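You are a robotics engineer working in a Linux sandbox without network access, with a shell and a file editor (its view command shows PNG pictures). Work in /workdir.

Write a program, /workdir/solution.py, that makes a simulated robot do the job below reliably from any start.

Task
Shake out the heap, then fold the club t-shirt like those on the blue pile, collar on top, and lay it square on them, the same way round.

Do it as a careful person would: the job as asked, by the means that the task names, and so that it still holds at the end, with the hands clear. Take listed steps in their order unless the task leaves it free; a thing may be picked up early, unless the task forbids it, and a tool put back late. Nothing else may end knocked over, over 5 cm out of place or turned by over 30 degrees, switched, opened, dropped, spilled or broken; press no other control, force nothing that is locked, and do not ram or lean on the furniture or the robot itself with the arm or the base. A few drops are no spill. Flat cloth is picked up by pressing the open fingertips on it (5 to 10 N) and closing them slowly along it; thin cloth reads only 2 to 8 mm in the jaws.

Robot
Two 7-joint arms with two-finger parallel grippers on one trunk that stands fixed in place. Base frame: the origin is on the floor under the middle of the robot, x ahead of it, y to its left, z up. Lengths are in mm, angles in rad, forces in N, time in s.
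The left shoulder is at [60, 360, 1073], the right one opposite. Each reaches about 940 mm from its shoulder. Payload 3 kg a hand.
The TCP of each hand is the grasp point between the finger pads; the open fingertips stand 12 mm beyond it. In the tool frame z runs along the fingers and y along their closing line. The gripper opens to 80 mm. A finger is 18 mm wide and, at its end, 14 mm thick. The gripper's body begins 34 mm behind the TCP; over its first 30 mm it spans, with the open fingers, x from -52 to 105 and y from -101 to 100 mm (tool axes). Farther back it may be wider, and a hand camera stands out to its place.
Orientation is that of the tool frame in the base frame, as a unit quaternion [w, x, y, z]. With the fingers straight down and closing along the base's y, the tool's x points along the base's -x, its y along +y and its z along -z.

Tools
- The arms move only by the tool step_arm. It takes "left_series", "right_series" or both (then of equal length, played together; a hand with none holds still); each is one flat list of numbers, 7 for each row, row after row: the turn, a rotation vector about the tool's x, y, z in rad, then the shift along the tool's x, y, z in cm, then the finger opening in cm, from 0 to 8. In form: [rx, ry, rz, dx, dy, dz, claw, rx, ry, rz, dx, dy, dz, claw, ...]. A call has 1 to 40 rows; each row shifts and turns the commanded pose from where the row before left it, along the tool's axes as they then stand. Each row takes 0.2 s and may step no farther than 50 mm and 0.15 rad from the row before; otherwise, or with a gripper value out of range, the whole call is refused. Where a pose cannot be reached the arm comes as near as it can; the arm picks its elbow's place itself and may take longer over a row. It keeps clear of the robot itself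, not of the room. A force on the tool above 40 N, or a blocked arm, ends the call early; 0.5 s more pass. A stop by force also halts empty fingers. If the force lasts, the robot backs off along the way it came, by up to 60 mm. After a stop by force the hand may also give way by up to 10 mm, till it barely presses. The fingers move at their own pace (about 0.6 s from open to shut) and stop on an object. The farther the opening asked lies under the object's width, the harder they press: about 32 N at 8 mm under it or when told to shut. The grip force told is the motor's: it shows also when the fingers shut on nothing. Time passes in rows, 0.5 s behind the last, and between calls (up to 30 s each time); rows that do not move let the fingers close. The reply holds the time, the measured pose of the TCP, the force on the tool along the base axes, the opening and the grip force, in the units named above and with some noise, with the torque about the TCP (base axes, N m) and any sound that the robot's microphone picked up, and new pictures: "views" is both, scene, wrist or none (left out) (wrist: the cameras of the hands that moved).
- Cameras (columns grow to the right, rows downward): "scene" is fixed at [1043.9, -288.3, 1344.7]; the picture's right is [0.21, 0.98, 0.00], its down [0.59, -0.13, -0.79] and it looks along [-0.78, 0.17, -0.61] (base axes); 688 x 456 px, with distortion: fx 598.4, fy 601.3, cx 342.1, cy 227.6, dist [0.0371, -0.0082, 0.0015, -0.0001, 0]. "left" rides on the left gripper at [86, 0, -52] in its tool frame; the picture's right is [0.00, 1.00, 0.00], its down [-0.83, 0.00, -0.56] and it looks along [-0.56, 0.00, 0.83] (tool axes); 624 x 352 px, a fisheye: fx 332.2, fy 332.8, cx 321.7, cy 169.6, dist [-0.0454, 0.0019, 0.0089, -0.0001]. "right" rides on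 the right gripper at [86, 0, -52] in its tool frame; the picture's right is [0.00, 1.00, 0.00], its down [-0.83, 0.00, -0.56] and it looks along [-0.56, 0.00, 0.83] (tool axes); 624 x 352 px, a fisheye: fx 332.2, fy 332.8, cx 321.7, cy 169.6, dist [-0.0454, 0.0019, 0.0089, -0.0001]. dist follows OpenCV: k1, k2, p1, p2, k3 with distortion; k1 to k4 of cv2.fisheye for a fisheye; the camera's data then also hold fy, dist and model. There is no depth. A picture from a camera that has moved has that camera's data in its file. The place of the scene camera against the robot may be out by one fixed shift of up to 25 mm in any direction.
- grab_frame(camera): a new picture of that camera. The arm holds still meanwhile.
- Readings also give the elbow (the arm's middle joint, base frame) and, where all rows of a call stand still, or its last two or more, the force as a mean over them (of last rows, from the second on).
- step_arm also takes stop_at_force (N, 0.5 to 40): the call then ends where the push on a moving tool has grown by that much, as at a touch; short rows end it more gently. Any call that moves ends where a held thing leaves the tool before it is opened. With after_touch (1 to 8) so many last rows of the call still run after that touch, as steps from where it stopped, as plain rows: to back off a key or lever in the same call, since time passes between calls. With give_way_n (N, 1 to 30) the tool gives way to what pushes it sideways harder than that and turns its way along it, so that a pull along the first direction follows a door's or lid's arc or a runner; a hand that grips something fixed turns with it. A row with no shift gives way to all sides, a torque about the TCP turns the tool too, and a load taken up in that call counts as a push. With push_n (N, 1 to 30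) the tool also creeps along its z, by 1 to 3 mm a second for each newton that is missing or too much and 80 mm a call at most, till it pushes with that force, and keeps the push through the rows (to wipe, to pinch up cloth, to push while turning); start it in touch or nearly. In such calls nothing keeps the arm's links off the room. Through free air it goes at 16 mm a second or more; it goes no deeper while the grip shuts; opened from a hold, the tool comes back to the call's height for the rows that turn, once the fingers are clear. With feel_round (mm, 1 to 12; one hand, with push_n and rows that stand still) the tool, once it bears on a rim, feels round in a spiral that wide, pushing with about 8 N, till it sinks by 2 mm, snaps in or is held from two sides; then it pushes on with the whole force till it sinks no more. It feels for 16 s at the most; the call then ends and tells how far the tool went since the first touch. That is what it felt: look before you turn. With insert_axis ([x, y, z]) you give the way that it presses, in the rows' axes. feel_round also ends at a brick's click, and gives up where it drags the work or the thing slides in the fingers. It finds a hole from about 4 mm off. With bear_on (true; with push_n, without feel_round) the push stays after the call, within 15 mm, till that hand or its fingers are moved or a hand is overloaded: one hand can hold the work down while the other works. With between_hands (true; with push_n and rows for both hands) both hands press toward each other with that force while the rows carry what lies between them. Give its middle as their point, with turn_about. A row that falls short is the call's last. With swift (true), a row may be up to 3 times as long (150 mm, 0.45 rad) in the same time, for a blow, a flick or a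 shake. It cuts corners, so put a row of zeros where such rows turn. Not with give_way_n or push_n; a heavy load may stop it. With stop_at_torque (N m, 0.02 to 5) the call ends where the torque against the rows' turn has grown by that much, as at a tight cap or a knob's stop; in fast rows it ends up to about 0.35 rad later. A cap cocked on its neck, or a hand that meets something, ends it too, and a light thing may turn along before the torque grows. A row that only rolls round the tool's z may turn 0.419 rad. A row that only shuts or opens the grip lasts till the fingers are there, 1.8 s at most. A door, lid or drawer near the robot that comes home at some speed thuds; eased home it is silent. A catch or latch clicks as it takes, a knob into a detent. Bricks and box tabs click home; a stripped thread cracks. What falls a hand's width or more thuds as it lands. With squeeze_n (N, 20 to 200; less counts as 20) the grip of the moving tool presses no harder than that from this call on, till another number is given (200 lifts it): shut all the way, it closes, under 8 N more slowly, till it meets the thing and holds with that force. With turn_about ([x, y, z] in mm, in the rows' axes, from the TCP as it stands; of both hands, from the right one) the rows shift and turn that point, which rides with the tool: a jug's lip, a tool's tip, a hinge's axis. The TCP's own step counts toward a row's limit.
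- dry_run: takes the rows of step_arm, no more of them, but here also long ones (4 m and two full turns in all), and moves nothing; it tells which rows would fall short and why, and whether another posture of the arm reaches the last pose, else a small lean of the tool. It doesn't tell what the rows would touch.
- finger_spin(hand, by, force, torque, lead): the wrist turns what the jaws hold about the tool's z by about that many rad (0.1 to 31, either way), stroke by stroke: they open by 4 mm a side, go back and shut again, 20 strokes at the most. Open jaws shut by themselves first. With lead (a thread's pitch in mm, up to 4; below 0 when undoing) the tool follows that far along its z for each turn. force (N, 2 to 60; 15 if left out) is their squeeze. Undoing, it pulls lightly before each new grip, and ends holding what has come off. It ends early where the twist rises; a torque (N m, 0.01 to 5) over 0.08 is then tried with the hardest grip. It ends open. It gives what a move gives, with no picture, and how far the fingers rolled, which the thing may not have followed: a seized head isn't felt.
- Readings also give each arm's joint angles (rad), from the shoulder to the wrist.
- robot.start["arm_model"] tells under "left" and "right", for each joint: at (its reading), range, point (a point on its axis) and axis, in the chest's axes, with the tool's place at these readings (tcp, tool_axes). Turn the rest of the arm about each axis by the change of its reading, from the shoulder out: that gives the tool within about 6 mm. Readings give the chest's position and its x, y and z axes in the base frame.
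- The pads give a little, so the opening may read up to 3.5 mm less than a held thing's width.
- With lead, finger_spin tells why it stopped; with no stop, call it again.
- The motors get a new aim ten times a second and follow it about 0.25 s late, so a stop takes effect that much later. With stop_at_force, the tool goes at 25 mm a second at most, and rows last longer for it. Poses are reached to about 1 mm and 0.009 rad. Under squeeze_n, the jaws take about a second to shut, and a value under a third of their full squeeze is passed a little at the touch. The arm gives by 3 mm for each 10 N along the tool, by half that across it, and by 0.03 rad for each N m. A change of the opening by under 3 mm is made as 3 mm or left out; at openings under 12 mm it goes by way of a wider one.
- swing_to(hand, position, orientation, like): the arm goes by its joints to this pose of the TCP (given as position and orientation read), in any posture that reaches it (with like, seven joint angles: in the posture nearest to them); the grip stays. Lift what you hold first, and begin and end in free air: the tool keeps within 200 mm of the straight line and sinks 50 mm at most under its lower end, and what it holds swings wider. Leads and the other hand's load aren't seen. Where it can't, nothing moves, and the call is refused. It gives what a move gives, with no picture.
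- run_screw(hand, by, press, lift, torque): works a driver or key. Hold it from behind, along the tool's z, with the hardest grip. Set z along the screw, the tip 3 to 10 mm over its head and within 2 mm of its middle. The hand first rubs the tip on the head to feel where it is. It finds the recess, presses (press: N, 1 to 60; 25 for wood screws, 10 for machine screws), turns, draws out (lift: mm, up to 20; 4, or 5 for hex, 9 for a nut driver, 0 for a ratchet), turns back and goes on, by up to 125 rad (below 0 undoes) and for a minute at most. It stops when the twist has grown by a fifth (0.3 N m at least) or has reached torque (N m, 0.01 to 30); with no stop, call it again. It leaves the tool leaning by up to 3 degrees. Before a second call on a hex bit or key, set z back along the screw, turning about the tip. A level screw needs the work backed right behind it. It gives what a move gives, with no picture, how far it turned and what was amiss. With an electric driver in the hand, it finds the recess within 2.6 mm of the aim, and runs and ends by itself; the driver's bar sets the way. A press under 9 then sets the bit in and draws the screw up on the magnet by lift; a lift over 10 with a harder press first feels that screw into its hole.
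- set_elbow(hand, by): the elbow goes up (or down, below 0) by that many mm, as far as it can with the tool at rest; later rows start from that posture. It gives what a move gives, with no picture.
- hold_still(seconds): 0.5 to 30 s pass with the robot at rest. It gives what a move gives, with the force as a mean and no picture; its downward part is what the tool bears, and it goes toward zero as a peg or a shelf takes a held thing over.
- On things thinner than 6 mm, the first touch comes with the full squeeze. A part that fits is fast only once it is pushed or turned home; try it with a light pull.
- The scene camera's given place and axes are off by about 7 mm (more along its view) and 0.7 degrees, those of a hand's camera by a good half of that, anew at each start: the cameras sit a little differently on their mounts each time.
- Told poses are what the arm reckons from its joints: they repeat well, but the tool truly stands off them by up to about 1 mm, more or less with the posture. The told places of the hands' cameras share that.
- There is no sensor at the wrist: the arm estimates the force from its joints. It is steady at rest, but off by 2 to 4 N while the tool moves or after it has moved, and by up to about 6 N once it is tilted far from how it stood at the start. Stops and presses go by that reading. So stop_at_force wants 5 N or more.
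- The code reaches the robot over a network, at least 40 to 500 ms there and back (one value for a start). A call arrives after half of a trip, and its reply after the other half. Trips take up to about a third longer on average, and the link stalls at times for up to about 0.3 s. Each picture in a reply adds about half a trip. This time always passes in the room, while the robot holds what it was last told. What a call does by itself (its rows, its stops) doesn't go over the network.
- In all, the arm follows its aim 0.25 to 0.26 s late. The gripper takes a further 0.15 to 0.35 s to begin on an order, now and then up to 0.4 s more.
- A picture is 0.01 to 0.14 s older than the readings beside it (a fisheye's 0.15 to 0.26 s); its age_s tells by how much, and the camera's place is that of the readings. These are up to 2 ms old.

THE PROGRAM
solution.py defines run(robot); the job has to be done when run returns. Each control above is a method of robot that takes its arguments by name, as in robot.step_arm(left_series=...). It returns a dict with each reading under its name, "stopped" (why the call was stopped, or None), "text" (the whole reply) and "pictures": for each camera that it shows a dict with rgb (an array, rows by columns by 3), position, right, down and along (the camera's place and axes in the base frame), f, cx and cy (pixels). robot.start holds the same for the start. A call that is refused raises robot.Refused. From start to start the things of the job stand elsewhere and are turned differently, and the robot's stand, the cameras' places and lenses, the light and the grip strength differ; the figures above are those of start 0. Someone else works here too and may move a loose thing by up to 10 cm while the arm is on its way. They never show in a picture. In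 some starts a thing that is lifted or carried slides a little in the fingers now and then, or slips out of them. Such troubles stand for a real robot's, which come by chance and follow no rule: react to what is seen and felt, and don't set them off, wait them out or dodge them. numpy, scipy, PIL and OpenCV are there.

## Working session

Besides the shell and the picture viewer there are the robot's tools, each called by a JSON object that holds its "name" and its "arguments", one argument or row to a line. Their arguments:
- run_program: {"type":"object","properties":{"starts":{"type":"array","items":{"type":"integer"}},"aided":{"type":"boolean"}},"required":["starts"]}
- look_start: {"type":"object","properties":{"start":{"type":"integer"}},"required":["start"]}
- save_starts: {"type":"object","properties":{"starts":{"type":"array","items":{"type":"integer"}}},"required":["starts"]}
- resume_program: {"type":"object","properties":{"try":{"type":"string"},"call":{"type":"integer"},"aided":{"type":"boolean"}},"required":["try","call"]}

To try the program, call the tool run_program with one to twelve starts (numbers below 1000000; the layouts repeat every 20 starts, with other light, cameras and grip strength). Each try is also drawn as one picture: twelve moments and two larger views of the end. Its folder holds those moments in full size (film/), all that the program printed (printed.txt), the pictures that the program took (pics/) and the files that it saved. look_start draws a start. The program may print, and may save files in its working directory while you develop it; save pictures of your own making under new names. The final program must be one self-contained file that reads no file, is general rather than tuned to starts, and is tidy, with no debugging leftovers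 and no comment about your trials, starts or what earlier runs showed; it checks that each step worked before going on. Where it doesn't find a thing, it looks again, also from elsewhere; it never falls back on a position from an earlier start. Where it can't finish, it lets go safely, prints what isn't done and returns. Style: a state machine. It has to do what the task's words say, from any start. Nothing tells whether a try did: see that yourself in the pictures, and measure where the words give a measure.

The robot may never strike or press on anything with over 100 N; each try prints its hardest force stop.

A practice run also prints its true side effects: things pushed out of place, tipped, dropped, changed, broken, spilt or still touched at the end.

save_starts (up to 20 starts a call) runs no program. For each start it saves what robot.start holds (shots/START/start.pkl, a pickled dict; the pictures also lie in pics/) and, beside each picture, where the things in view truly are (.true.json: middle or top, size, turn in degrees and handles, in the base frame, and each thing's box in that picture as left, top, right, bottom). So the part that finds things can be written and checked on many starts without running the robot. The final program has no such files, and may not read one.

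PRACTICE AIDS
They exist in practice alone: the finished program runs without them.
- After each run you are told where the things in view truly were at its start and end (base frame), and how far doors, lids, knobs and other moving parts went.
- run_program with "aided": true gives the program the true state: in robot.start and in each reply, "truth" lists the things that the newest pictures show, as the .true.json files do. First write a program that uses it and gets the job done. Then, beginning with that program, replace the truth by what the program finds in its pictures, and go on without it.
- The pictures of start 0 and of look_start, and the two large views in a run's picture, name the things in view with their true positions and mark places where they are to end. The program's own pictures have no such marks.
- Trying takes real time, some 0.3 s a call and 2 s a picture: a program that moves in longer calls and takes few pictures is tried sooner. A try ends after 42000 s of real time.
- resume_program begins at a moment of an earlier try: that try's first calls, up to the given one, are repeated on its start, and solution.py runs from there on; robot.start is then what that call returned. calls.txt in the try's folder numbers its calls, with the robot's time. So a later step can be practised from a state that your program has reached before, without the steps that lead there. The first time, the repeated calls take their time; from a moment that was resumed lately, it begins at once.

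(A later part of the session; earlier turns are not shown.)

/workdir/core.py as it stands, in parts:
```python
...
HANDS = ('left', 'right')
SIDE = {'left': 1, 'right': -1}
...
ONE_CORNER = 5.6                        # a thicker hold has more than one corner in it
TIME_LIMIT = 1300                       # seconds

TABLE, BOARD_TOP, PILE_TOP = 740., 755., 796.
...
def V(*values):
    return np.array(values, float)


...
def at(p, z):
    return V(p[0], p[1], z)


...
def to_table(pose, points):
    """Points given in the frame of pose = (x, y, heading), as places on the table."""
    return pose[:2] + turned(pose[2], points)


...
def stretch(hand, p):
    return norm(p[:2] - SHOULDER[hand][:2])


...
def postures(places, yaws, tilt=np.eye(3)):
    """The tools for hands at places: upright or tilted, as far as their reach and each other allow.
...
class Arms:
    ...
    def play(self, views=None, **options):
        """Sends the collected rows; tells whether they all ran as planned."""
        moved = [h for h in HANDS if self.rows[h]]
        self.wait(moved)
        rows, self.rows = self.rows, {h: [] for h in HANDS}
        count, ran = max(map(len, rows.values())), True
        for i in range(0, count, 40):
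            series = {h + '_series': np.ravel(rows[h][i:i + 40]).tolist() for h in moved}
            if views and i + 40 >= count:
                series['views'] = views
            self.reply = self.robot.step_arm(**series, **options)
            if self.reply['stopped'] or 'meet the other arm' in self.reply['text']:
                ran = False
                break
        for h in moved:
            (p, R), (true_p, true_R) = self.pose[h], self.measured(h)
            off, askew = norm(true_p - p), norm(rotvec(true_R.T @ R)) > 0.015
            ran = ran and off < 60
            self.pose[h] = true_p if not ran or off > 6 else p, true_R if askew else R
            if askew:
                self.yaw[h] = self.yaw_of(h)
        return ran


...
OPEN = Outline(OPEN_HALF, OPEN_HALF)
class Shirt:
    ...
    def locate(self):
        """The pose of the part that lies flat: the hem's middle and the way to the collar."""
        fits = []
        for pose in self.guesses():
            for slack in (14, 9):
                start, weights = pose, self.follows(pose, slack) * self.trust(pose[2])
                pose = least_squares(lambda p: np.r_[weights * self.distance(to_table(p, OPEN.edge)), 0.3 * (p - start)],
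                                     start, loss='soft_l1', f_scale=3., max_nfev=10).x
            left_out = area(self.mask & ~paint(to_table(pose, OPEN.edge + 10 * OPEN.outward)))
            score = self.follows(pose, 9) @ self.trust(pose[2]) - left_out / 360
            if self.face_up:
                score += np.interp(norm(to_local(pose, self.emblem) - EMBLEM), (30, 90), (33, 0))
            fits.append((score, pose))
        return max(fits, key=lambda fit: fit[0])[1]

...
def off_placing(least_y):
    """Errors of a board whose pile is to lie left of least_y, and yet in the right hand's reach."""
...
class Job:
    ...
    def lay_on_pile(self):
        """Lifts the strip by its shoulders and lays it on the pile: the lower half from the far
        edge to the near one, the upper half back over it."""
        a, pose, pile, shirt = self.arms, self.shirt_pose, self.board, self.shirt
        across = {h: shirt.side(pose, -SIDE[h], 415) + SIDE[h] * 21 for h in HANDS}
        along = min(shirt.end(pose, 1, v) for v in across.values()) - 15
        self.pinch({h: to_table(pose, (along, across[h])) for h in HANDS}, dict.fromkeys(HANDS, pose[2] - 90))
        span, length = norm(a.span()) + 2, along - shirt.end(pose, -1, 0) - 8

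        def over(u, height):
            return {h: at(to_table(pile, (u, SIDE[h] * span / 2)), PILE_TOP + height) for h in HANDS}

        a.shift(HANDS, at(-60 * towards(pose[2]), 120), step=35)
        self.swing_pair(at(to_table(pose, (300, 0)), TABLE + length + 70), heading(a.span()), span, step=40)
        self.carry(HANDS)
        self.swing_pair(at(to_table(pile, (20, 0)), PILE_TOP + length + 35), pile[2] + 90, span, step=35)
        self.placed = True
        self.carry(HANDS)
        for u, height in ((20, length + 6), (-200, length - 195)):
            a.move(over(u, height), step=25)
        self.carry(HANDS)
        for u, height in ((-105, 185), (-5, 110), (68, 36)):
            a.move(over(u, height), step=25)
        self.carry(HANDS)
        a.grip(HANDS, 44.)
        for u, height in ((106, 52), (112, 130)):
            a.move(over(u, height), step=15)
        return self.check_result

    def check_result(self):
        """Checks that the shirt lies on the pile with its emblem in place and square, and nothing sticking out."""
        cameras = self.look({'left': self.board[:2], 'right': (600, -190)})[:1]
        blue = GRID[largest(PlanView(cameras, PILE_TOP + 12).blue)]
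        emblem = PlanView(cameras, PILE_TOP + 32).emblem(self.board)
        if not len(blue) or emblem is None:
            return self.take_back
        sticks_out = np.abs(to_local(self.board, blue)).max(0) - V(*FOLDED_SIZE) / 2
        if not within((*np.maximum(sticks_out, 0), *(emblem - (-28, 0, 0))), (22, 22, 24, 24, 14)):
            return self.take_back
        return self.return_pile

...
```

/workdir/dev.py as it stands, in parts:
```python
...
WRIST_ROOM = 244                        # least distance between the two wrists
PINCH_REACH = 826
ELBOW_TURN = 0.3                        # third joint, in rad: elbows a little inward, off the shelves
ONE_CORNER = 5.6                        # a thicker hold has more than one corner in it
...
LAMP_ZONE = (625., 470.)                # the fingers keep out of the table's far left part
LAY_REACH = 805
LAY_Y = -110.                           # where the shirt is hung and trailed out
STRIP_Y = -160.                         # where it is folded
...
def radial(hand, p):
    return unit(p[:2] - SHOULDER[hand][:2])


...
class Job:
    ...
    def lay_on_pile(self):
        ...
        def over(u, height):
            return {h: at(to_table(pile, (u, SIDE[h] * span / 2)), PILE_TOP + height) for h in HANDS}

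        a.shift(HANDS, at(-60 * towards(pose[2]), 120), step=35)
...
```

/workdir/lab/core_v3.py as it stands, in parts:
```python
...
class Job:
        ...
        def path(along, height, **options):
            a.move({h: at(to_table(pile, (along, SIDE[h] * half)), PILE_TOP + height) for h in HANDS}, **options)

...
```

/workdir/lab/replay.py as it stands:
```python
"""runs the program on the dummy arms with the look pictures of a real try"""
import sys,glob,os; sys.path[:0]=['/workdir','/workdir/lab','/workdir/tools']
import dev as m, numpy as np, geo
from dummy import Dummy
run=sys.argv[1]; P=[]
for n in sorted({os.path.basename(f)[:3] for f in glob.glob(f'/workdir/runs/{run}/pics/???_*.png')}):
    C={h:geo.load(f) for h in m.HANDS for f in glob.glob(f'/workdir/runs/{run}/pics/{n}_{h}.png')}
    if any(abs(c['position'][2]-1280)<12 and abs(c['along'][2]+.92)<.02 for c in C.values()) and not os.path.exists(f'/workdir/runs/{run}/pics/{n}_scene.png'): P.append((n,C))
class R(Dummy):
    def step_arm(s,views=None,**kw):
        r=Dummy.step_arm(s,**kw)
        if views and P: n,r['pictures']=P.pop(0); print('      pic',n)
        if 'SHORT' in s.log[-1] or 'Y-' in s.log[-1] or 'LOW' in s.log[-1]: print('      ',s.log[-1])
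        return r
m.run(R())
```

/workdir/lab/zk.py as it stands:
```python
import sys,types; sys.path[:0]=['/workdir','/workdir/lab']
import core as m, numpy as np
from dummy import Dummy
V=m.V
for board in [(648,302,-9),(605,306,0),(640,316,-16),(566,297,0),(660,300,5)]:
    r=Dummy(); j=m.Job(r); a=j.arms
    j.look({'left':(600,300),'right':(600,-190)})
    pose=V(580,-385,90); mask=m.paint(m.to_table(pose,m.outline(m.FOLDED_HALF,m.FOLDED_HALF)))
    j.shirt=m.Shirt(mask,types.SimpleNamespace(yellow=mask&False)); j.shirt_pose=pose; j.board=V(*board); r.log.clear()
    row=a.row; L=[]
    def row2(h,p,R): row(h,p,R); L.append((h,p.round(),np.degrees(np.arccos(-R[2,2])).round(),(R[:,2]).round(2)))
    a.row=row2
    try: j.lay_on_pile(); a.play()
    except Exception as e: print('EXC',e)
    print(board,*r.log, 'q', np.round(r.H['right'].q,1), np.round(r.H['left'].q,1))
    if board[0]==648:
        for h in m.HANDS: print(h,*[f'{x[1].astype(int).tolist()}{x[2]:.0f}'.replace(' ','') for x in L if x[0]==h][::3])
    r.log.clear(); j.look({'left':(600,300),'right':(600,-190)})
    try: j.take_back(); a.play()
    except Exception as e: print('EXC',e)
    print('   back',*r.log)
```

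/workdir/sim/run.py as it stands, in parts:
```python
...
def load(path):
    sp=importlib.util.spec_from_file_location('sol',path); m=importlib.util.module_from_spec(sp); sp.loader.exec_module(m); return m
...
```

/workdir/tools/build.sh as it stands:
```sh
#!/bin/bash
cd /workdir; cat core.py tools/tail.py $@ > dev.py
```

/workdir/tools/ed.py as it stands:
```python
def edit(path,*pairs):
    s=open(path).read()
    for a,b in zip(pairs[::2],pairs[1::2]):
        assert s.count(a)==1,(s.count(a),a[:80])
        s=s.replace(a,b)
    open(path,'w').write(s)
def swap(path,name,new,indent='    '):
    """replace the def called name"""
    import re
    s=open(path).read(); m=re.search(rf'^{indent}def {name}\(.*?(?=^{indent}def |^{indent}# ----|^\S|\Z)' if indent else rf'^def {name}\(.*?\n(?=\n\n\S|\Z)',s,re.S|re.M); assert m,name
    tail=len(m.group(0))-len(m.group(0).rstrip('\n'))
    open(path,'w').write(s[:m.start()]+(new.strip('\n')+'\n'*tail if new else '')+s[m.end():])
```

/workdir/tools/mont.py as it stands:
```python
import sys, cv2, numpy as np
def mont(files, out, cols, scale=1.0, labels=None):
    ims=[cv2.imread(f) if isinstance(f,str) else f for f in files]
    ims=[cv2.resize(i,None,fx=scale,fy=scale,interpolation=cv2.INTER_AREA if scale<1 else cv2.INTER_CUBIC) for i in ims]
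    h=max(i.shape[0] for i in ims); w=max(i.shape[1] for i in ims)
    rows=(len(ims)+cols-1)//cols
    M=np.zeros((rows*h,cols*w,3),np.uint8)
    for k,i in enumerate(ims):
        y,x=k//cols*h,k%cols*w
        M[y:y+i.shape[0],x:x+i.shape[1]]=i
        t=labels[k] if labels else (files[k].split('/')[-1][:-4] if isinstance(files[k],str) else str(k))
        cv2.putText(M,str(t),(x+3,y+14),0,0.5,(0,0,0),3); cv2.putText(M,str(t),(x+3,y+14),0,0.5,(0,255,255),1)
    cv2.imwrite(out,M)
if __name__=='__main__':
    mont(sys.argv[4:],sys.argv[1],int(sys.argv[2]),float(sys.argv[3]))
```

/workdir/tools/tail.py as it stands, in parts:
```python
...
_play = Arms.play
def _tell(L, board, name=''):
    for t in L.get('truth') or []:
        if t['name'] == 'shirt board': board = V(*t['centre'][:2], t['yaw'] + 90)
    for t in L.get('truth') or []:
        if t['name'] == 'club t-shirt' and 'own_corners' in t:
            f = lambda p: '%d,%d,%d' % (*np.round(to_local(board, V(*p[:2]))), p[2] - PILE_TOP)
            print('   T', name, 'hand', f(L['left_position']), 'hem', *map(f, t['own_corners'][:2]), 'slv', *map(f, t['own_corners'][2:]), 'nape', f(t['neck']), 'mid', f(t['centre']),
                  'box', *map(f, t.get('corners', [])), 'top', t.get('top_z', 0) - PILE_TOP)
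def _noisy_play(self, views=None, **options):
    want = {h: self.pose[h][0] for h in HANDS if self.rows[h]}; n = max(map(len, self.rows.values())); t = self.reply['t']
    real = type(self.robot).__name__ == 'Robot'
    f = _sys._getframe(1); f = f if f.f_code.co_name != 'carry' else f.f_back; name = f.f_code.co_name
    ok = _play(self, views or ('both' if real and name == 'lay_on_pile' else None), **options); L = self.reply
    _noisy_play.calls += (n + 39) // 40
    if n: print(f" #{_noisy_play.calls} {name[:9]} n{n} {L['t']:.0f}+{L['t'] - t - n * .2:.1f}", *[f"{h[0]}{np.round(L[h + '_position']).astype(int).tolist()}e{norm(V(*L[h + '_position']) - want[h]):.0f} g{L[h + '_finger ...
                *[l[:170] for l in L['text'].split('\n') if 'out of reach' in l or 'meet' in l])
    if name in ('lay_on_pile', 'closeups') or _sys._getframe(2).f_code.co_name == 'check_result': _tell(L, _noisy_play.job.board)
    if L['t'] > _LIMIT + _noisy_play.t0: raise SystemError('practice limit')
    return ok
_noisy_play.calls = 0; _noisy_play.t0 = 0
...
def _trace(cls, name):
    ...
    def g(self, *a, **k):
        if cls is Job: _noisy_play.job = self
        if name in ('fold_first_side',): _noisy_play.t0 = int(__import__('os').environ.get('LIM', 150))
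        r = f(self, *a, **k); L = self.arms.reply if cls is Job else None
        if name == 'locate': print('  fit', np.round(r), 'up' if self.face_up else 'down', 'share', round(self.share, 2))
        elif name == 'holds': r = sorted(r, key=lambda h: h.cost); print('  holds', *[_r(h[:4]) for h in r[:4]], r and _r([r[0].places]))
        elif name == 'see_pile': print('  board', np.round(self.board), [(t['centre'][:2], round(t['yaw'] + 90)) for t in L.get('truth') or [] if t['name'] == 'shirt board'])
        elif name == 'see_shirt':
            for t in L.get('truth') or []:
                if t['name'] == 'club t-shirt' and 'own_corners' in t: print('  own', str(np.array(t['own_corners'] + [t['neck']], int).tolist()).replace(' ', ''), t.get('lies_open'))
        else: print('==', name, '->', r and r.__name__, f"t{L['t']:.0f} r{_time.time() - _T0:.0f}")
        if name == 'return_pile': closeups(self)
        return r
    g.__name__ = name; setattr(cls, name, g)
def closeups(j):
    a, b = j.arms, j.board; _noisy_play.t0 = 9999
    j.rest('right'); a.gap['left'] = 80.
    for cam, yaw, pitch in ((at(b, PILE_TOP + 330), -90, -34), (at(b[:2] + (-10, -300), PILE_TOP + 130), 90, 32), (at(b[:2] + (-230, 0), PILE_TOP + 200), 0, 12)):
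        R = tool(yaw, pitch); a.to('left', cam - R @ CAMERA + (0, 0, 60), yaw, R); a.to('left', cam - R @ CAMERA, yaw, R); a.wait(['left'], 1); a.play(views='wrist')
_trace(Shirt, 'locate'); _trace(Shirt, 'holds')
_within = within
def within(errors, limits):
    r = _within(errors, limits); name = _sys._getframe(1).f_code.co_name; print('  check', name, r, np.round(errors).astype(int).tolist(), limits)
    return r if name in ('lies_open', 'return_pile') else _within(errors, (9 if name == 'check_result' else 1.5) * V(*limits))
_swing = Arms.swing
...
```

```bash
cd /workdir; cp core.py lab/core_v11.py; cp tools/tail.py lab/tail_aided.py
python3 - <<'E'
import sys; sys.path.insert(0,'tools')
from ed import *
edit('core.py',
"""                pose = least_squares(lambda p: np.r_[weights * self.distance(to_table(p, OPEN.edge)), 0.3 * (p - start)],
                                     start, loss='soft_l1', f_scale=3., max_nfev=10).x
""","""                pose = least_squares(
                    lambda p: np.r_[weights * self.distance(to_table(p, OPEN.edge)), 0.3 * (p - start)],
                    start, loss='soft_l1', f_scale=3., max_nfev=10).x
""",
"at(to_table(pile, (20, 0)), PILE_TOP + length + 35)","at(to_table(pile, (10, 0)), PILE_TOP + length + 35)",
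"((20, length + 6), (-200, length - 195))","((10, length + 6), (-210, length - 195))",
"((-105, 185), (-5, 110), (68, 36))","((-110, 185), (-5, 110), (71, 36))",
"((106, 52), (112, 130))","((109, 52), (115, 130))",
"*(emblem - (-28, 0, 0))), (22, 22, 24, 24, 14))","*(emblem - (-20, 0, 0))), (22, 22, 24, 25, 14))",
"TIME_LIMIT = 1300  ","TIME_LIMIT = 700   ")
s=open('tools/tail.py').read()
a=s.index('def _tell'); b=s.index('def _noisy_play'); s=s[:a]+s[b:]
a=s.index('def closeups'); b=s.index("_trace(Shirt, 'locate')"); s=s[:a]+s[b:]
open('tools/tail.py','w').write(s)
edit('tools/tail.py',
"views or ('both' if real and name == 'lay_on_pile' else None)","views",
"""    if name in ('lay_on_pile', 'closeups') or _sys._getframe(2).f_code.co_name == 'check_result': _tell(L, _noisy_play.job.board)
    if L['t'] > _LIMIT + _noisy_play.t0: raise SystemError('practice limit')
""","",
"        if name == 'return_pile': closeups(self)\n","",
"    return r if name in ('lies_open', 'return_pile') else _within(errors, (9 if name == 'check_result' else 1.5) * V(*limits))","    return r")
E
cat tools/tail.py | head -20 | cut -c1-200; tools/build.sh; python3 lab/replay.py 021_start42 2>&1 | tail -32 | cut -c1-200; python3 lab/zk.py 2>&1 | tail -20 | cut -c1-200
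```

```text
# ================================================================ practice only
import sys as _sys, time as _time
_T0 = _time.time(); _LIMIT = int(__import__('os').environ.get('LIM', 300))
_play = Arms.play
def _noisy_play(self, views=None, **options):
    want = {h: self.pose[h][0] for h in HANDS if self.rows[h]}; n = max(map(len, self.rows.values())); t = self.reply['t']
    real = type(self.robot).__name__ == 'Robot'
    f = _sys._getframe(1); f = f if f.f_code.co_name != 'carry' else f.f_back; name = f.f_code.co_name
    ok = _play(self, views, **options); L = self.reply
    _noisy_play.calls += (n + 39) // 40
    if n: print(f" #{_noisy_play.calls} {name[:9]} n{n} {L['t']:.0f}+{L['t'] - t - n * .2:.1f}", *[f"{h[0]}{np.round(L[h + '_position']).astype(int).tolist()}e{norm(V(*L[h + '_position']) - want[h]):.
                *[l[:170] for l in L['text'].split('\n') if 'out of reach' in l or 'meet' in l])
    return ok
_noisy_play.calls = 0; _noisy_play.t0 = 0
Arms.play = _noisy_play
def _r(e): return str([np.round(x).astype(int).tolist() if isinstance(x, (float, np.floating, np.ndarray)) else {k[0]: np.round(v).astype(int).tolist() for k, v in x.items()} if isinstance(x, dict) el
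def _trace(cls, name):
    f = getattr(cls, name)
      pic 074
 #58 look n9 164+0.6 l[508,391,1213]e0 g80.0 q-0.1,-0.0,1.6 r[509,-190,1213]e0 g80.0 q0.1,0.1,1.6 
  swing left [-0.35 -0.23  0.25  1.92  0.04  1.64 -0.11]
  board [598. 393.   0.] []
 #60 push n19 168+0.6 l[598,458,830]e0 g80.0 q0.1,0.5,0.7 r[400,-370,1120]e0 g80.0 q-0.1,-0.0,1.3 
 #61 push n2 169+0.6 l[597,550,830]e0 g80.0 q0.0,0.5,0.8 
 #62 push n10 172+0.6 l[598,445,830]e0 g80.0 q0.1,0.5,0.7 
      pic 079
 #63 look n15 175+0.6 l[508,285,1213]e0 g80.0 q0.2,0.1,1.6 r[509,-190,1213]e0 g80.0 q0.1,0.1,1.6 
  board [599. 287.  -0.] []
== bring_pile -> lay_on_pile t175 r4
       [n18 cl26@9 LOW744]
 #64 pinch n18 179+0.6 l[653,47,774]e0 g3.5 q0.1,-0.1,0.7 r[475,45,777]e0 g3.5 q-0.4,-0.7,0.1 
       [n13 cl34@12 Y-541]
 #65 lay_on_pi n13 183+0.6 l[654,-100,1232]e0 g3.5 q0.1,-0.1,1.3 r[474,-101,1232]e0 g3.5 q-0.2,-0.6,0.9 
       [n15 cl22@9 Y-536]
 #66 lay_on_pi n15 186+0.6 l[609,377,1253]e0 g3.5 q-0.2,-0.0,1.5 r[609,197,1253]e0 g3.5 q-0.2,0.1,1.1 
 #67 lay_on_pi n14 190+0.6 l[389,378,1023]e0 g3.5 q-0.1,-0.1,1.0 r[389,198,1023]e0 g3.5 q-0.0,0.3,0.7 
 #68 lay_on_pi n16 193+0.6 l[670,377,832]e0 g3.5 q-0.1,0.1,0.6 r[670,197,832]e0 g3.5 q-0.1,0.3,0.6 
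== lay_on_pile -> check_result t193 r4
      pic 086
 #69 look n25 199+0.6 l[508,287,1213]e0 g80.0 q0.1,0.0,1.6 r[509,-190,1213]e0 g80.0 q-0.3,0.0,1.6 
  swing right [ 0.06 -0.14  0.26  1.83  0.09  1.63  0.3 ]
  check check_result True [21, 4, 16, -12, 3] (22, 22, 24, 25, 14)
== check_result -> return_pile t199 r5
       [n29 cl294@0 LOW752]
 #71 push n29 205+0.6 l[599,357,861]e0 g80.0 q-0.0,0.9,0.9 r[400,-370,1120]e0 g80.0 q0.0,0.0,1.3 
      pic 090
 #72 look n16 209+0.6 l[508,197,1213]e0 g80.0 q0.2,0.1,1.6 r[509,-190,1213]e0 g80.0 q0.2,0.1,1.6 
  board [598. 200.  -0.] []
  check return_pile True [0, 0, 0] (1.6, 1.6, 2)
== return_pile -> None t209 r5
/workdir/lab/zk.py:11: RuntimeWarning: invalid value encountered in arccos
  def row2(h,p,R): row(h,p,R); L.append((h,p.round(),np.degrees(np.arccos(-R[2,2])).round(),(R[:,2]).round(2)))
(648, 302, -9) [n18 cl28@9 LOW740] [n14 cl26@13] [n15 cl24@10] [n14 cl23@9] [n16 cl22@10] [n10 cl36@0] q [ 0.7  1.1 -0.1  1.   0.1  0.4 -0.8] [ 0.   0.7 -0.   1.5  0.   1.   1.4]
left [529,288,1171]10 [588,251,1047]5 [647,215,923]1 [667,142,849]0 [667,73,812]0 [667,73,752]0 [667,58,804]0 [667,13,894]0 [667,-16,1004]0 [668,-46,1113]2 [668,-75,1223]16 [675,-18,1260]15 [684,83,12
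right [507,-173,1172]10 [501,-123,1049]5 [495,-74,926]1 [493,4,852]7 [493,73,815]26 [493,73,755]26 [493,58,807]25 [493,13,897]26 [493,-16,1005]25 [492,-46,1114]26 [492,-75,1223]36 [506,-50,1260]34 [52
EXC 'NoneType' object is not subscriptable
   back [n15 cl85@0] [n23 cl138@17] [n29 cl53@5] [n12 cl274@11]
(605, 306, 0) [n18 cl28@9 LOW740] [n14 cl26@13] [n16 cl24@8] [n14 cl22@7] [n16 cl22@14] [n10 cl23@0] q [ 0.8  1.  -0.1  1.1  0.2  0.5 -0.9] [-0.   0.5 -0.   1.8  0.   0.9  1.5]
EXC 'NoneType' object is not subscriptable
   back [n16 cl69@0] [n23 cl109@16] [n29 cl32@5] [n12 cl276@11]
(640, 316, -16) [n18 cl28@9 LOW740] [n14 cl26@13] [n15 cl25@10] [n14 cl24@9] [n16 cl22@9] [n10 cl30@0] q [ 0.7  1.  -0.1  1.1  0.1  0.5 -0.6] [ 0.   0.7 -0.   1.5  0.   1.   1.3]
EXC 'NoneType' object is not subscriptable
   back [n14 cl75@0] [n24 cl120@17] [n30 cl35@5] [n12 cl288@11]
(566, 297, 0) [n18 cl28@9 LOW740] [n14 cl26@13] [n16 cl23@14] [n14 cl22@3] [n16 cl22@15] [n10 cl22@0] q [ 0.8  0.9 -0.1  1.1  0.2  0.7 -1. ] [ 0.   0.4 -0.1  1.9  0.   0.8  1.5]
EXC 'NoneType' object is not subscriptable
   back [n15 cl34@0] [n22 cl83@16] [n30 cl15@5] [n12 cl267@11]
(660, 300, 5) [n18 cl28@9 LOW740] [n14 cl26@13] [n17 cl23@9] [n14 cl22@7] [n16 cl22@9] [n10 cl63@1 SHORT81 LOW754] q [ 0.7  1.3 -0.   0.7  0.   0.2 -1. ] [-0.   0.6 -0.   1.5  0.   1.   1.6]
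EXC 'NoneType' object is not subscriptable
   back [n19 cl96@0] [n23 cl160@15] [n29 cl77@5] [n12 cl274@11]
```

```bash
cd /workdir; python3 - <<'E'
import core as m, numpy as np
from core import *
for b in [(599,287,0),(624,292,-8),(648,302,-9),(660,300,-15),(660,300,5),(640,330,-12)]:
    b=V(*b); out=[]
    for u,h in ((71,36),(109,52),(115,130)):
        P={k: at(to_table(b,(u,SIDE[k]*89)),PILE_TOP+h) for k in HANDS}
        T=postures(P,dict.fromkeys(HANDS,b[2]-90+0)); R=T['right']; p=P['right']
        low=min((p+R@c)[2] for c in([0,100,-34],[0,-100,-34],[105,0,-34],[-52,0,-34]))
        out.append((round(stretch('right',p)),round(np.degrees(np.arccos(-R[2,2]))),round(np.degrees(np.arccos(-T['left'][2,2]))),round(low-PILE_TOP)))
    print(b,np.round(off_placing(150)(*b),2),out)
E
cat lab/zk.py; grep -n "lay_on_pi" runs/022_start42/printed.txt | head -0; python3 - <<'E'
import json
for n in ('086','087'):
    c=json.load(open(f'/workdir/runs/022_start42/pics/{n}_right.json')); print(c['position'],c['along'],c['right'])
E
```

```text
[599. 287.   0.] [0.54 0.   0.  ] [(827, 21, 0, 48), (855, 26, 0, 49), (860, 26, 0, 127)]
[624. 292.  -8.] [0.65 0.   0.27] [(833, 21, 0, 48), (858, 28, 0, 50), (862, 28, 0, 128)]
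[648. 302.  -9.] [1.15 0.   0.3 ] [(856, 28, 0, 36), (880, 42, 0, 33), (884, 38, 0, 116)]
[660. 300. -15.] [1.04 0.09 0.5 ] [(852, 26, 0, 42), (874, 36, 0, 45), (877, 34, 0, 125)]
[660. 300.   5.] [2.   0.   0.17] [(891, 46, 0, 1), (922, 48, 0, 13), (927, 52, 0, 85)]
[640. 330. -12.] [1.29 0.   0.4 ] [(863, 32, 0, 34), (885, 48, 0, 30), (889, 40, 0, 117)]
import sys,types; sys.path[:0]=['/workdir','/workdir/lab']
import core as m, numpy as np
from dummy import Dummy
V=m.V
for board in [(648,302,-9),(605,306,0),(640,316,-16),(566,297,0),(660,300,5)]:
    r=Dummy(); j=m.Job(r); a=j.arms
    j.look({'left':(600,300),'right':(600,-190)})
    pose=V(580,-385,90); mask=m.paint(m.to_table(pose,m.outline(m.FOLDED_HALF,m.FOLDED_HALF)))
    j.shirt=m.Shirt(mask,types.SimpleNamespace(yellow=mask&False)); j.shirt_pose=pose; j.board=V(*board); r.log.clear()
    row=a.row; L=[]
    def row2(h,p,R): row(h,p,R); L.append((h,p.round(),np.degrees(np.arccos(-R[2,2])).round(),(R[:,2]).round(2)))
    a.row=row2
    try: j.lay_on_pile(); a.play()
    except Exception as e: print('EXC',e)
    print(board,*r.log, 'q', np.round(r.H['right'].q,1), np.round(r.H['left'].q,1))
    if board[0]==648:
        for h in m.HANDS: print(h,*[f'{x[1].astype(int).tolist()}{x[2]:.0f}'.replace(' ','') for x in L if x[0]==h][::3])
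    r.log.clear(); j.look({'left':(600,300),'right':(600,-190)})
    try: j.take_back(); a.play()
    except Exception as e: print('EXC',e)
    print('   back',*r.log)
[658.1, 101.4, 855.1] [0.1563, 0.7892, -0.5939] [-0.9794, 0.046, -0.1966]
[435.3, -191.0, 1278.4] [0.3908, 0.0065, -0.9204] [0.0027, 1.0, 0.0082]
```

```bash
cd /workdir; python3 - <<'E'
import cv2,sys; sys.path.insert(0,'tools')
from mont import mont
R='runs/022_start42/pics/'
F=['086_scene','086_left','086_right','087_scene','087_left','087_right']
ims=[]
for f in F:
    im=cv2.imread(R+f+'.png')
    if 'scene' in f: im=cv2.resize(im[20:240,320:680],(624,352))
    ims.append(im)
mont(ims,'view/a.png',3,1,F)
E
```

```text
[ WARN:0@0.030] global loadsave.cpp:275 findDecoder imread_('runs/022_start42/pics/087_scene.png'): can't open/read file: check file path/integrity
Traceback (most recent call last):
  File "<stdin>", line 8, in <module>
TypeError: 'NoneType' object is not subscriptable
```

View /workdir/view/a.png

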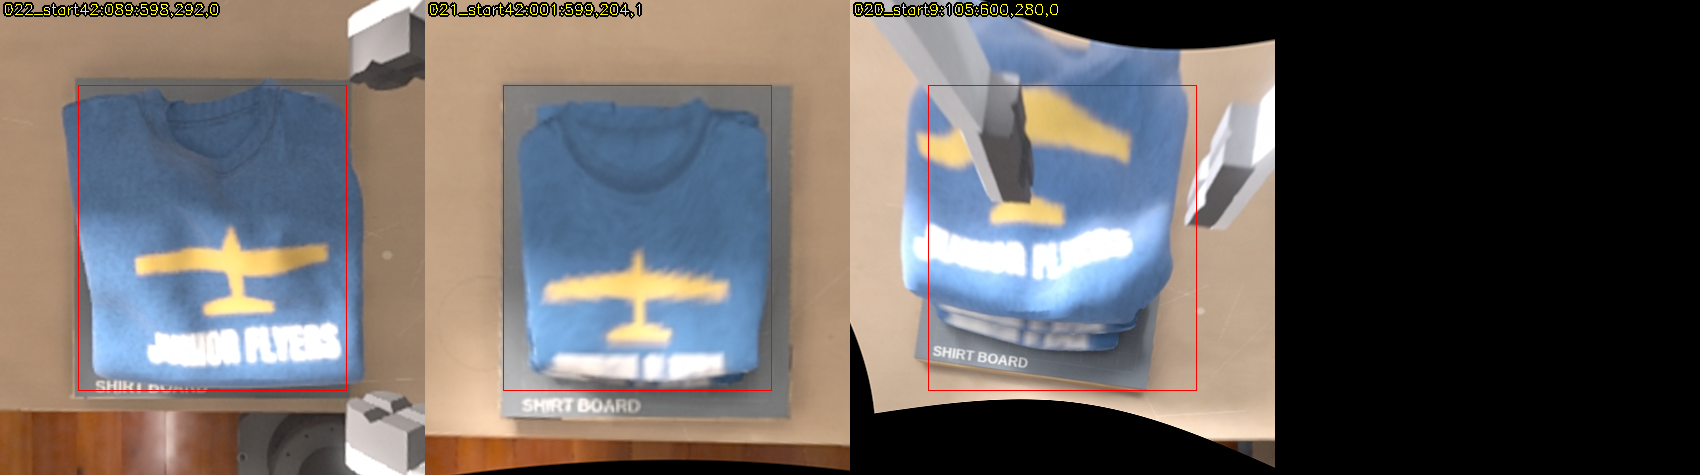

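```bash
cd /workdir; python3 - <<'E'
import sys; sys.path.insert(0,'tools')
from ed import *
edit('core.py',
"""            return {h: at(to_table(pile, (u, SIDE[h] * span / 2)), PILE_TOP + height) for h in HANDS}
""","""            places = {h: to_table(pile, (u, SIDE[h] * span / 2)) for h in HANDS}
            return {h: at(p - max(stretch(h, p) - PILE_REACH, 0) * radial(h, p), PILE_TOP + height)
                    for h, p in places.items()}
""",
"""PINCH_REACH = 826
""","""PINCH_REACH, LAY_REACH, PILE_REACH = 826, 805, 882      # from the shoulder, seen from above
""",
"""LAY_REACH = 805
""","")
E
python3 lab/zk.py 2>&1 | grep '^(' | cut -c1-150; tools/build.sh; cp dev.py solution.py; python3 lab/replay.py 021_start42 2>&1 | tail -2
```

```text
(648, 302, -9) [n18 cl28@9 LOW740] [n14 cl26@13] [n15 cl24@10] [n14 cl23@9] [n16 cl22@10] [n10 cl36@0] q [ 0.7  1.  -0.1  1.   0.1  0.4 -0.8] [ 0.   0
(605, 306, 0) [n18 cl28@9 LOW740] [n14 cl26@13] [n16 cl24@8] [n14 cl22@7] [n16 cl22@14] [n10 cl23@0] q [ 0.8  1.  -0.1  1.1  0.2  0.5 -0.9] [-0.   0.5
(640, 316, -16) [n18 cl28@9 LOW740] [n14 cl26@13] [n15 cl25@10] [n14 cl24@9] [n16 cl22@9] [n10 cl30@0] q [ 0.7  1.  -0.1  1.1  0.1  0.5 -0.6] [ 0.   0
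(566, 297, 0) [n18 cl28@9 LOW740] [n14 cl26@13] [n16 cl23@14] [n14 cl22@3] [n16 cl22@15] [n10 cl22@0] q [ 0.8  0.9 -0.1  1.1  0.2  0.7 -1. ] [ 0.   0.
(660, 300, 5) [n18 cl28@9 LOW740] [n14 cl26@13] [n17 cl23@9] [n14 cl22@7] [n16 cl22@9] [n10 cl69@0] q [ 0.8  1.  -0.1  1.   0.2  0.4 -1.1] [-0.   0.6 
  check return_pile True [0, 0, 0] (1.6, 1.6, 2)
== return_pile -> None t209 r5
```

{"name": "run_program", "arguments": {
  "starts": [101,104],
  "aided": false
}}

```text
start 101: the program ran to its end; ended at 731 s after 164 calls; force stops 0; side effects: none; picture: runs/023_start101/film.png
truly, at the start (base frame, mm): club t-shirt middle [639.0, -200.0, 775.0], its own corners (two of the hem, then the upper outer ends) [[558.0, -195.0, 742.0], [634.0, -177.0, 741.0], [656.0, -298.0, 741.0], [578.0, -127.0, 743.0]], the middle of its top edge [730.0, -253.0, 741.0], 17% lying open; folded club t-shirt middle [656.0, 132.0, 786.0], turned -63.0 degrees; folded club t-shirt middle [653.0, 135.0, 765.0], turned -65.0 degrees; parts box middle [458.0, -678.0, 1120.0], turned 178.0 degrees; parts box middle [462.0, -685.0, 1060.0], turned -174.0 degrees; parts box middle [452.0, -683.0, 1012.0], turned -177.0 degrees; parts box middle [461.0, -677.0, 972.0], turned -177.0 degrees; shirt board middle [654.0, 132.0, 747.0], turned -64.0 degrees; parts box middle [685.0, -681.0, 1050.0], turned -178.0 degrees; parts box middle [689.0, -678.0, 1002.0], turned -179.0 degrees; parts box middle [682.0, -683.0, 967.0], turned -180.0 degrees
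truly, at the end (base frame, mm): club t-shirt middle [618.0, -264.0, 768.0], its own corners (two of the hem, then the upper outer ends) [[692.0, -199.0, 742.0], [591.0, -300.0, 742.0], [657.0, -237.0, 791.0], [603.0, -188.0, 741.0]], the middle of its top edge [674.0, -233.0, 741.0], 19% lying open; folded club t-shirt middle [637.0, 128.0, 786.0], turned -63.0 degrees
wing right [-0.04 -0.08  0.27  1.76  0.06  1.65  0.23]
  check bring_pile True [0, 20] (24, 34)
 #144 look n9 638+0.8 l[494,391,1211]e2 g80.1 q0.0,-0.0,1.6 r[509,-190,1213]e1 g80.1 q0.3,0.1,1.6 
  swing left [-0.35 -0.27  0.24  1.96  0.04  1.64 -0.12]
  board [586. 390.  -1.] []
 #146 push n19 644+0.9 l[588,456,831]e2 g80.1 q0.2,0.4,0.7 r[401,-370,1119]e1 g80.1 q0.1,0.1,1.2 
 #147 push n2 648+3.9 l[589,549,830]e2 g80.1 q0.1,0.4,0.8 
 #148 push n10 651+0.6 l[587,444,830]e2 g80.1 q0.2,0.4,0.7 
 #149 look n15 654+0.6 l[493,282,1212]e1 g80.1 q0.4,0.1,1.6 r[509,-190,1213]e0 g80.1 q0.3,0.1,1.6 
  board [583. 288.  -1.] []
== bring_pile -> lay_on_pile t654 r10012
 #150 pinch n18 664+6.5 l[646,49,773]e3 g2.6 q0.3,-0.4,0.7 r[478,47,778]e3 g3.1 q-0.3,-1.1,0.2 
 #151 lay_on_pi n13 668+0.6 l[649,-99,1228]e3 g2.6 q0.5,-0.3,1.4 r[476,-103,1230]e1 g3.4 q-0.2,-0.6,0.9 
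 #152 lay_on_pi n15 672+1.4 l[595,372,1251]e0 g2.3 q0.1,0.0,1.5 r[591,202,1253]e2 g3.1 q-0.4,0.3,1.1 
 #153 lay_on_pi n14 676+1.3 l[374,376,1021]e0 g2.3 q0.1,0.1,1.0 r[372,206,1022]e2 g3.1 q-0.3,0.4,0.6 
 #154 lay_on_pi n16 680+0.8 l[656,374,832]e2 g2.3 q0.1,-0.1,0.6 r[654,204,834]e3 g3.1 q-0.2,0.6,0.6 
== lay_on_pile -> check_result t680 r10410
 #155 look n26 687+1.9 l[494,288,1212]e1 g80.1 q0.2,0.1,1.6 r[509,-190,1213]e1 g79.6 q-0.7,-0.1,1.6 
  swing right [ 0.14 -0.14  0.18  1.83  0.08  1.63  0.31]
  check check_result False [15, 27, -10, 3, 7] (22, 22, 24, 25, 14)
== check_result -> take_back t690 r10489
 #157 pinch n22 696+2.2 l[400,450,1120]e0 g80.1 q-0.0,-0.0,1.2 r[527,254,835]e1 g7.8 q0.3,-0.3,1.0 
 #158 take_back n29 703+0.8 r[610,-310,791]e1 g7.8 q0.1,-0.2,0.4 
 #159 look n12 706+1.0 l[493,287,1212]e1 g80.1 q0.2,0.1,1.6 r[509,-191,1214]e1 g79.8 q0.3,0.1,1.6 
  board [584. 288.  -1.] []
== take_back -> clear_table t706 r10809
Not done: the shirt could not be folded in time
 #160 lay_down n3 708+1.1 l[493,288,1302]e1 g40.0 q0.2,0.1,1.9 r[508,-190,1304]e2 g39.8 q0.3,0.1,1.9 
 #161 push n31 716+1.4 l[526,249,828]e2 g40.0 q0.3,0.9,0.3 r[401,-371,1121]e2 g39.8 q0.0,0.0,1.3 
 #162 look n18 721+1.8 l[527,111,1212]e2 g80.1 q0.4,0.1,1.6 r[510,-191,1213]e1 g79.8 q0.3,0.1,1.6 
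  board [608. 114.  22.] []
 #163 push n26 727+0.8 l[400,450,1120]e0 g80.1 q-0.0,-0.0,1.2 r[495,17,830]e1 g79.8 q0.2,-1.2,0.1 
 #164 look n13 731+0.8 l[551,130,1212]e1 g80.1 q0.4,0.0,1.7 r[509,-190,1214]e1 g79.8 q0.4,0.1,1.6 
  board [632. 125.  26.] []
  check return_pile True [1, 0, 0] (1.6, 1.6, 2)
== return_pile -> None t731 r10898

start 104: the program ran to its end; ended at 317 s after 74 calls; force stops 1, the hardest at 40 N; side effects: none; picture: runs/023_start104/film.png
truly, at the start (base frame, mm): club t-shirt middle [621.0, -220.0, 775.0], its own corners (two of the hem, then the upper outer ends) [[702.0, -225.0, 742.0], [626.0, -243.0, 741.0], [604.0, -122.0, 741.0], [682.0, -293.0, 743.0]], the middle of its top edge [530.0, -167.0, 741.0], 17% lying open; folded club t-shirt middle [684.0, 139.0, 786.0], turned -102.0 degrees; folded club t-shirt middle [682.0, 138.0, 765.0], turned -104.0 degrees; shirt board middle [682.0, 141.0, 747.0], turned -103.0 degrees; parts box middle [452.0, -683.0, 1012.0], turned -178.0 degrees; parts box middle [462.0, -686.0, 1060.0], turned -174.0 degrees; parts box middle [461.0, -677.0, 972.0], turned -177.0 degrees; parts box middle [685.0, -681.0, 1050.0], turned -178.0 degrees
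truly, at the end (base frame, mm): club t-shirt middle [664.0, 156.0, 811.0], its own corners (two of the hem, then the upper outer ends) [[738.0, 187.0, 799.0], [700.0, 102.0, 798.0], [701.0, 179.0, 832.0], [707.0, 217.0, 821.0]], the middle of its top edge [790.0, 126.0, 799.0], 28% lying open; folded club t-shirt middle [674.0, 155.0, 786.0], turned -102.0 degrees
.1,0.4 
== fold_other_side -> bring_pile t225 r3315
 #53 look n17 230+1.7 l[539,29,1213]e1 g79.9 q0.5,0.0,1.7 r[539,-229,1212]e1 g79.9 q0.1,0.1,1.6 
  swing right [-0.01 -0.08  0.24  1.76  0.06  1.64  0.23]
  check bring_pile True [1, 16] (24, 34)
 #55 look n9 234+0.7 l[566,405,1211]e2 g79.9 q0.1,-0.0,1.6 r[510,-190,1212]e0 g79.9 q0.3,0.1,1.6 
  board [656. 407.   9.] []
 #56 push n21 239+0.8 l[641,467,828]e3 g79.9 q0.1,0.5,0.7 r[400,-370,1120]e0 g79.9 q0.1,0.0,1.3 
 #57 push n2 243+3.8 l[627,558,827]e4 g79.9 q0.0,0.5,0.8 
 #58 push n10 244+-0.5 l[635,537,755]e118 g79.9 q0.1,0.5,0.7 in row 5 (left hand): the force on the tool passed its limit a
 #59 look n17 248+0.6 l[565,408,1213]e2 g79.9 q0.1,-0.0,1.7 r[510,-190,1213]e1 g79.9 q0.3,0.1,1.6 
  board [657. 393.   8.] []
 #60 push n20 253+0.9 l[638,456,830]e1 g79.9 q0.1,0.5,0.7 r[400,-370,1120]e0 g79.9 q0.1,0.0,1.3 
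 #61 push n2 258+4.0 l[625,548,830]e1 g79.9 q0.0,0.5,0.8 
 #62 push n9 260+0.6 l[682,461,830]e0 g79.9 q0.1,0.4,1.0 
 #63 look n14 264+0.7 l[561,305,1213]e2 g79.9 q0.2,0.0,1.7 r[510,-190,1213]e0 g79.9 q0.3,0.1,1.6 
  board [665. 299.  -5.] []
== bring_pile -> lay_on_pile t264 r3487
 #64 pinch n18 274+6.5 l[632,56,775]e1 g4.0 q0.3,-0.3,0.6 r[467,52,778]e2 g4.5 q-0.3,-1.1,0.2 
 #65 lay_on_pi n13 277+0.6 l[636,-83,1238]e2 g3.8 q0.4,-0.2,1.4 r[469,-90,1239]e2 g4.5 q-0.2,-0.6,0.9 
 #66 lay_on_pi n15 280+0.6 l[681,383,1259]e2 g3.8 q-0.0,0.0,1.6 r[665,215,1261]e3 g4.3 q-0.4,0.3,0.7 
 #67 lay_on_pi n14 284+0.6 l[462,401,1028]e1 g3.8 q0.0,0.0,0.9 r[447,234,1031]e3 g4.1 q-0.2,0.4,0.7 
 #68 lay_on_pi n16 288+0.6 l[743,377,833]e1 g3.8 q0.0,-0.0,0.8 r[727,213,835]e5 g4.1 q-0.2,0.5,0.2 
== lay_on_pile -> check_result t288 r4025
 #69 look n26 294+1.3 l[574,301,1213]e2 g79.7 q0.2,0.0,1.7 r[510,-190,1213]e0 g79.9 q-0.6,-0.0,1.6 
  swing right [ 0.08 -0.14  0.23  1.83  0.09  1.63  0.31]
  check check_result True [10, 14, 5, -6, 12] (22, 22, 24, 25, 14)
== check_result -> return_pile t297 r4130
 #71 push n30 303+0.6 l[696,309,861]e1 g79.7 q0.1,0.6,1.1 r[400,-369,1119]e2 g79.9 q0.0,0.0,1.3 
 #72 look n14 307+0.8 l[550,159,1213]e2 g79.7 q0.3,0.1,1.6 r[510,-190,1213]e1 g79.9 q0.2,0.1,1.6 
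  board [643. 162. -13.] []
 #73 push n29 314+0.9 l[400,451,1120]e1 g79.7 q-0.1,-0.0,1.2 r[503,196,863]e2 g79.9 q0.3,-0.8,0.8 
 #74 look n15 317+0.7 l[588,155,1213]e2 g79.7 q0.3,0.0,1.7 r[510,-190,1213]e1 g79.9 q0.2,0.1,1.6 
  board [668. 155. -13.] []
  check return_pile True [1, 1, 0] (1.6, 1.6, 2)
== return_pile -> None t317 r4237
```

```bash
cd /workdir; grep -E '==|Trying|check|holds|fit|stopped|force|reach' runs/023_start101/printed.txt | cut -c1-230; cat tools/tops.py
```

```text
== clear_table -> shake_out t18 r51
== shake_out -> take_tip t40 r383
== take_tip -> trail_out t51 r511
== trail_out -> stretch_ends t63 r682
== stretch_ends -> spread t83 r1043
  fit [644.  32. 326.] down share 0.38
  holds [119,hem,True,left] [119,hem,True,right] [262,sleeve,True,left] [274,hem,False,left] [{l:[763,147],r:[609,-93]}]
== spread -> begin_again t88 r1090
== begin_again -> take_tip t88 r1090
== take_tip -> trail_out t97 r1160
== trail_out -> stretch_ends t110 r1475
== stretch_ends -> spread t135 r2010
  fit [ 909. -291.  138.] up share 0.59
  check lies_open False [210, 219, 7, 2, 7, 48] (22, 28, 20, 22, 45, 40)
  holds [47,shoulder,False,right] [80,sleeve,True,right] [80,sleeve,False,right] [127,shoulder,True,right] [{r:[772,-382],l:[503,-117]}]
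== spread -> spread t163 r2500
  fit [ 711. -302.  104.] down share 0.83
  holds [66,shoulder,False,right] [146,shoulder,True,right] [153,shoulder,False,right] [163,shoulder,True,right] [{r:[821,-245],l:[746,136]}]
== spread -> spread t194 r3022
  fit [ 557. -311.   87.] up share 0.75
  check lies_open False [4, 3, 27, 14, 27, -3] (22, 28, 20, 22, 45, 40)
  holds [8,sleeve,True,right] [63,shoulder,False,right] [73,shoulder,True,right] [78,sleeve,False,right] [{r:[707,-300],l:[816,36]}]
== spread -> spread t226 r3510
  fit [ 677. -290.  101.] up share 0.88
  check lies_open True [18, 4, 7, 3, 5, 11] (22, 28, 20, 22, 45, 40)
== spread -> fold_first_side t231 r3559
== fold_first_side -> fold_other_side t248 r3839
  fit [ 549. -389.   90.] down share 0.72
  check fold_other_side True [3, 2, -14, 7, 7, 5, 5] (14, 22, 20, 20, 28, 22, 26)
== fold_other_side -> bring_pile t264 r4017
  check bring_pile True [-1, 18] (24, 34)
== bring_pile -> lay_on_pile t289 r4123
== lay_on_pile -> check_result t311 r4586
  check check_result False [17, 39, 0, -13, 1] (22, 22, 24, 25, 14)
== check_result -> take_back t320 r4685
== take_back -> clear_table t342 r5061
== clear_table -> shake_out t352 r5090
== shake_out -> shake_out t359 r5133
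== shake_out -> take_tip t383 r5430
== take_tip -> trail_out t393 r5551
== trail_out -> stretch_ends t406 r5804
== stretch_ends -> take_tip t408 r5840
== take_tip -> trail_out t423 r6027
== trail_out -> stretch_ends t439 r6312
== stretch_ends -> spread t462 r6759
  fit [ 966. -327.  140.] down share 0.51
  holds [100,sleeve,True,right] [141,shoulder,False,right] [151,shoulder,True,right] [170,sleeve,False,right] [{r:[774,-389],l:[538,-278]}]
 #111 hang n21 495+-0.8 l[479,101,1274]e33 g3.9 q0.4,0.1,1.6 r[480,-212,1274]e32 g6.2 q0.0,0.0,1.6 in row 14 (left hand): the force on the tool changed by as muc
== spread -> spread t503 r7464
  fit [ 697. -351.  104.] down share 0.53
  holds [126,shoulder,False,right] [187,sleeve,True,right] [187,sleeve,False,right] [206,shoulder,True,right] [{r:[792,-180],l:[733,91]}]
 #117 hang n19 520+-1.3 l[681,50,1196]e40 g3.4 q0.3,-0.1,1.6 r[681,-269,1196]e41 g8.3 q-0.1,0.0,1.5 in row 10 (right hand): the force on the tool changed by as mu
== spread -> spread t528 r7912
  fit [ 613. -370.   97.] up share 0.58
  check lies_open False [106, 141, 3, 3, 18, 7] (22, 28, 20, 22, 45, 40)
  holds [165,shoulder,False,right] [186,shoulder,False,right] [196,shoulder,True,right] [245,shoulder,True,right] [{r:[442,-265],l:[462,37]}]
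 #124 hang n16 552+-0.2 l[679,69,1196]e21 g4.4 q0.4,-0.2,1.6 r[679,-287,1195]e23 g4.4 q-0.0,0.0,1.5 in row 12 (left hand): the force on the tool changed by as muc
== spread -> spread t561 r8577
  fit [ 605. -347.   96.] up share 0.69
  check lies_open False [36, 90, 5, 7, 21, 6] (22, 28, 20, 22, 45, 40)
  holds [82,sleeve,True,right] [121,shoulder,False,right] [131,shoulder,True,right] [142,shoulder,False,right] [{r:[716,-258],l:[812,37]}]
 #132 hang n12 582+0.6 l[479,127,1276]e7 g3.6 q0.2,0.1,1.6 r[480,-235,1274]e9 g3.4 q-0.1,-0.1,1.6 in row 12 (right hand): the force on the tool changed by as mu
== spread -> spread t590 r9425
  fit [ 691. -292.  104.] up share 0.85
  check lies_open True [19, 24, 1, 8, 9, 14] (22, 28, 20, 22, 45, 40)
== spread -> fold_first_side t599 r9521
== fold_first_side -> fold_other_side t615 r9757
  fit [ 549. -397.   90.] down share 0.7
  check fold_other_side True [5, 2, -16, 8, 19, 4, 4] (14, 22, 20, 20, 28, 22, 26)
== fold_other_side -> bring_pile t630 r9922
  check bring_pile True [0, 20] (24, 34)
== bring_pile -> lay_on_pile t654 r10012
== lay_on_pile -> check_result t680 r10410
  check check_result False [15, 27, -10, 3, 7] (22, 22, 24, 25, 14)
== check_result -> take_back t690 r10489
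== take_back -> clear_table t706 r10809
  check return_pile True [1, 0, 0] (1.6, 1.6, 2)
== return_pile -> None t731 r10898
import sys,glob,os; sys.path.insert(0,'/workdir/tools')
from geo import *; from mont import mont
def tops(run,s=2.0,x0=370,x1=1000,y0=-420,y1=340,z=743):
    out=[]; d=run+'/pics' if os.path.isdir(run+'/pics') else run
    for n in sorted({os.path.basename(f)[:3] for f in glob.glob(d+'/???_*.png')}):
        C=[load(f) for f in (f'{d}/{n}_left.png',f'{d}/{n}_right.png') if os.path.exists(f)]
        C=[c for c in C if abs(c['position'][2]-1280)<12 and abs(c['along'][2]+.92)<.02 and c['position'][1]<100]
        if not C: continue
        X,Y=np.meshgrid(np.arange(x1,x0,-s),np.arange(y1,y0,-s),indexing='ij'); acc=0; W=1e-9
        for c in C:
            uv=project(c,np.stack([X,Y,np.full_like(X,z)],-1)); u,v=uv[...,0],uv[...,1]; a=np.abs(u-c['cx'])
            w=((u>1)&(u<622)&(v>1)&(v<350))*np.where((v>228)&(a>80)&(a<160+.9*(v-228)),1e-4,1)*np.exp(-a/25)*1e6
            acc=acc+ortho(c,z,x0,x1,y0,y1,s)*w[...,None]; W=W+w
        out.append((n,grid((acc/W[...,None]).astype(np.uint8),x1,y1,s)))
    return out
if __name__=='__main__':
    A=[a for a in sys.argv[1:] if '=' not in a]; K=dict(a.split('=') for a in sys.argv[1:] if '=' in a)
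    T=[(r[-7:]+' '+t[0],t[1]) for r in A for t in tops(r,float(K.get('s',2.5))) if int(K.get('a',0))<=int(t[0])<=int(K.get('b',999))]
    mont([t[1] for t in T],'/workdir/view/a.png',int(K.get('c',5)),1,[t[0] for t in T])
```

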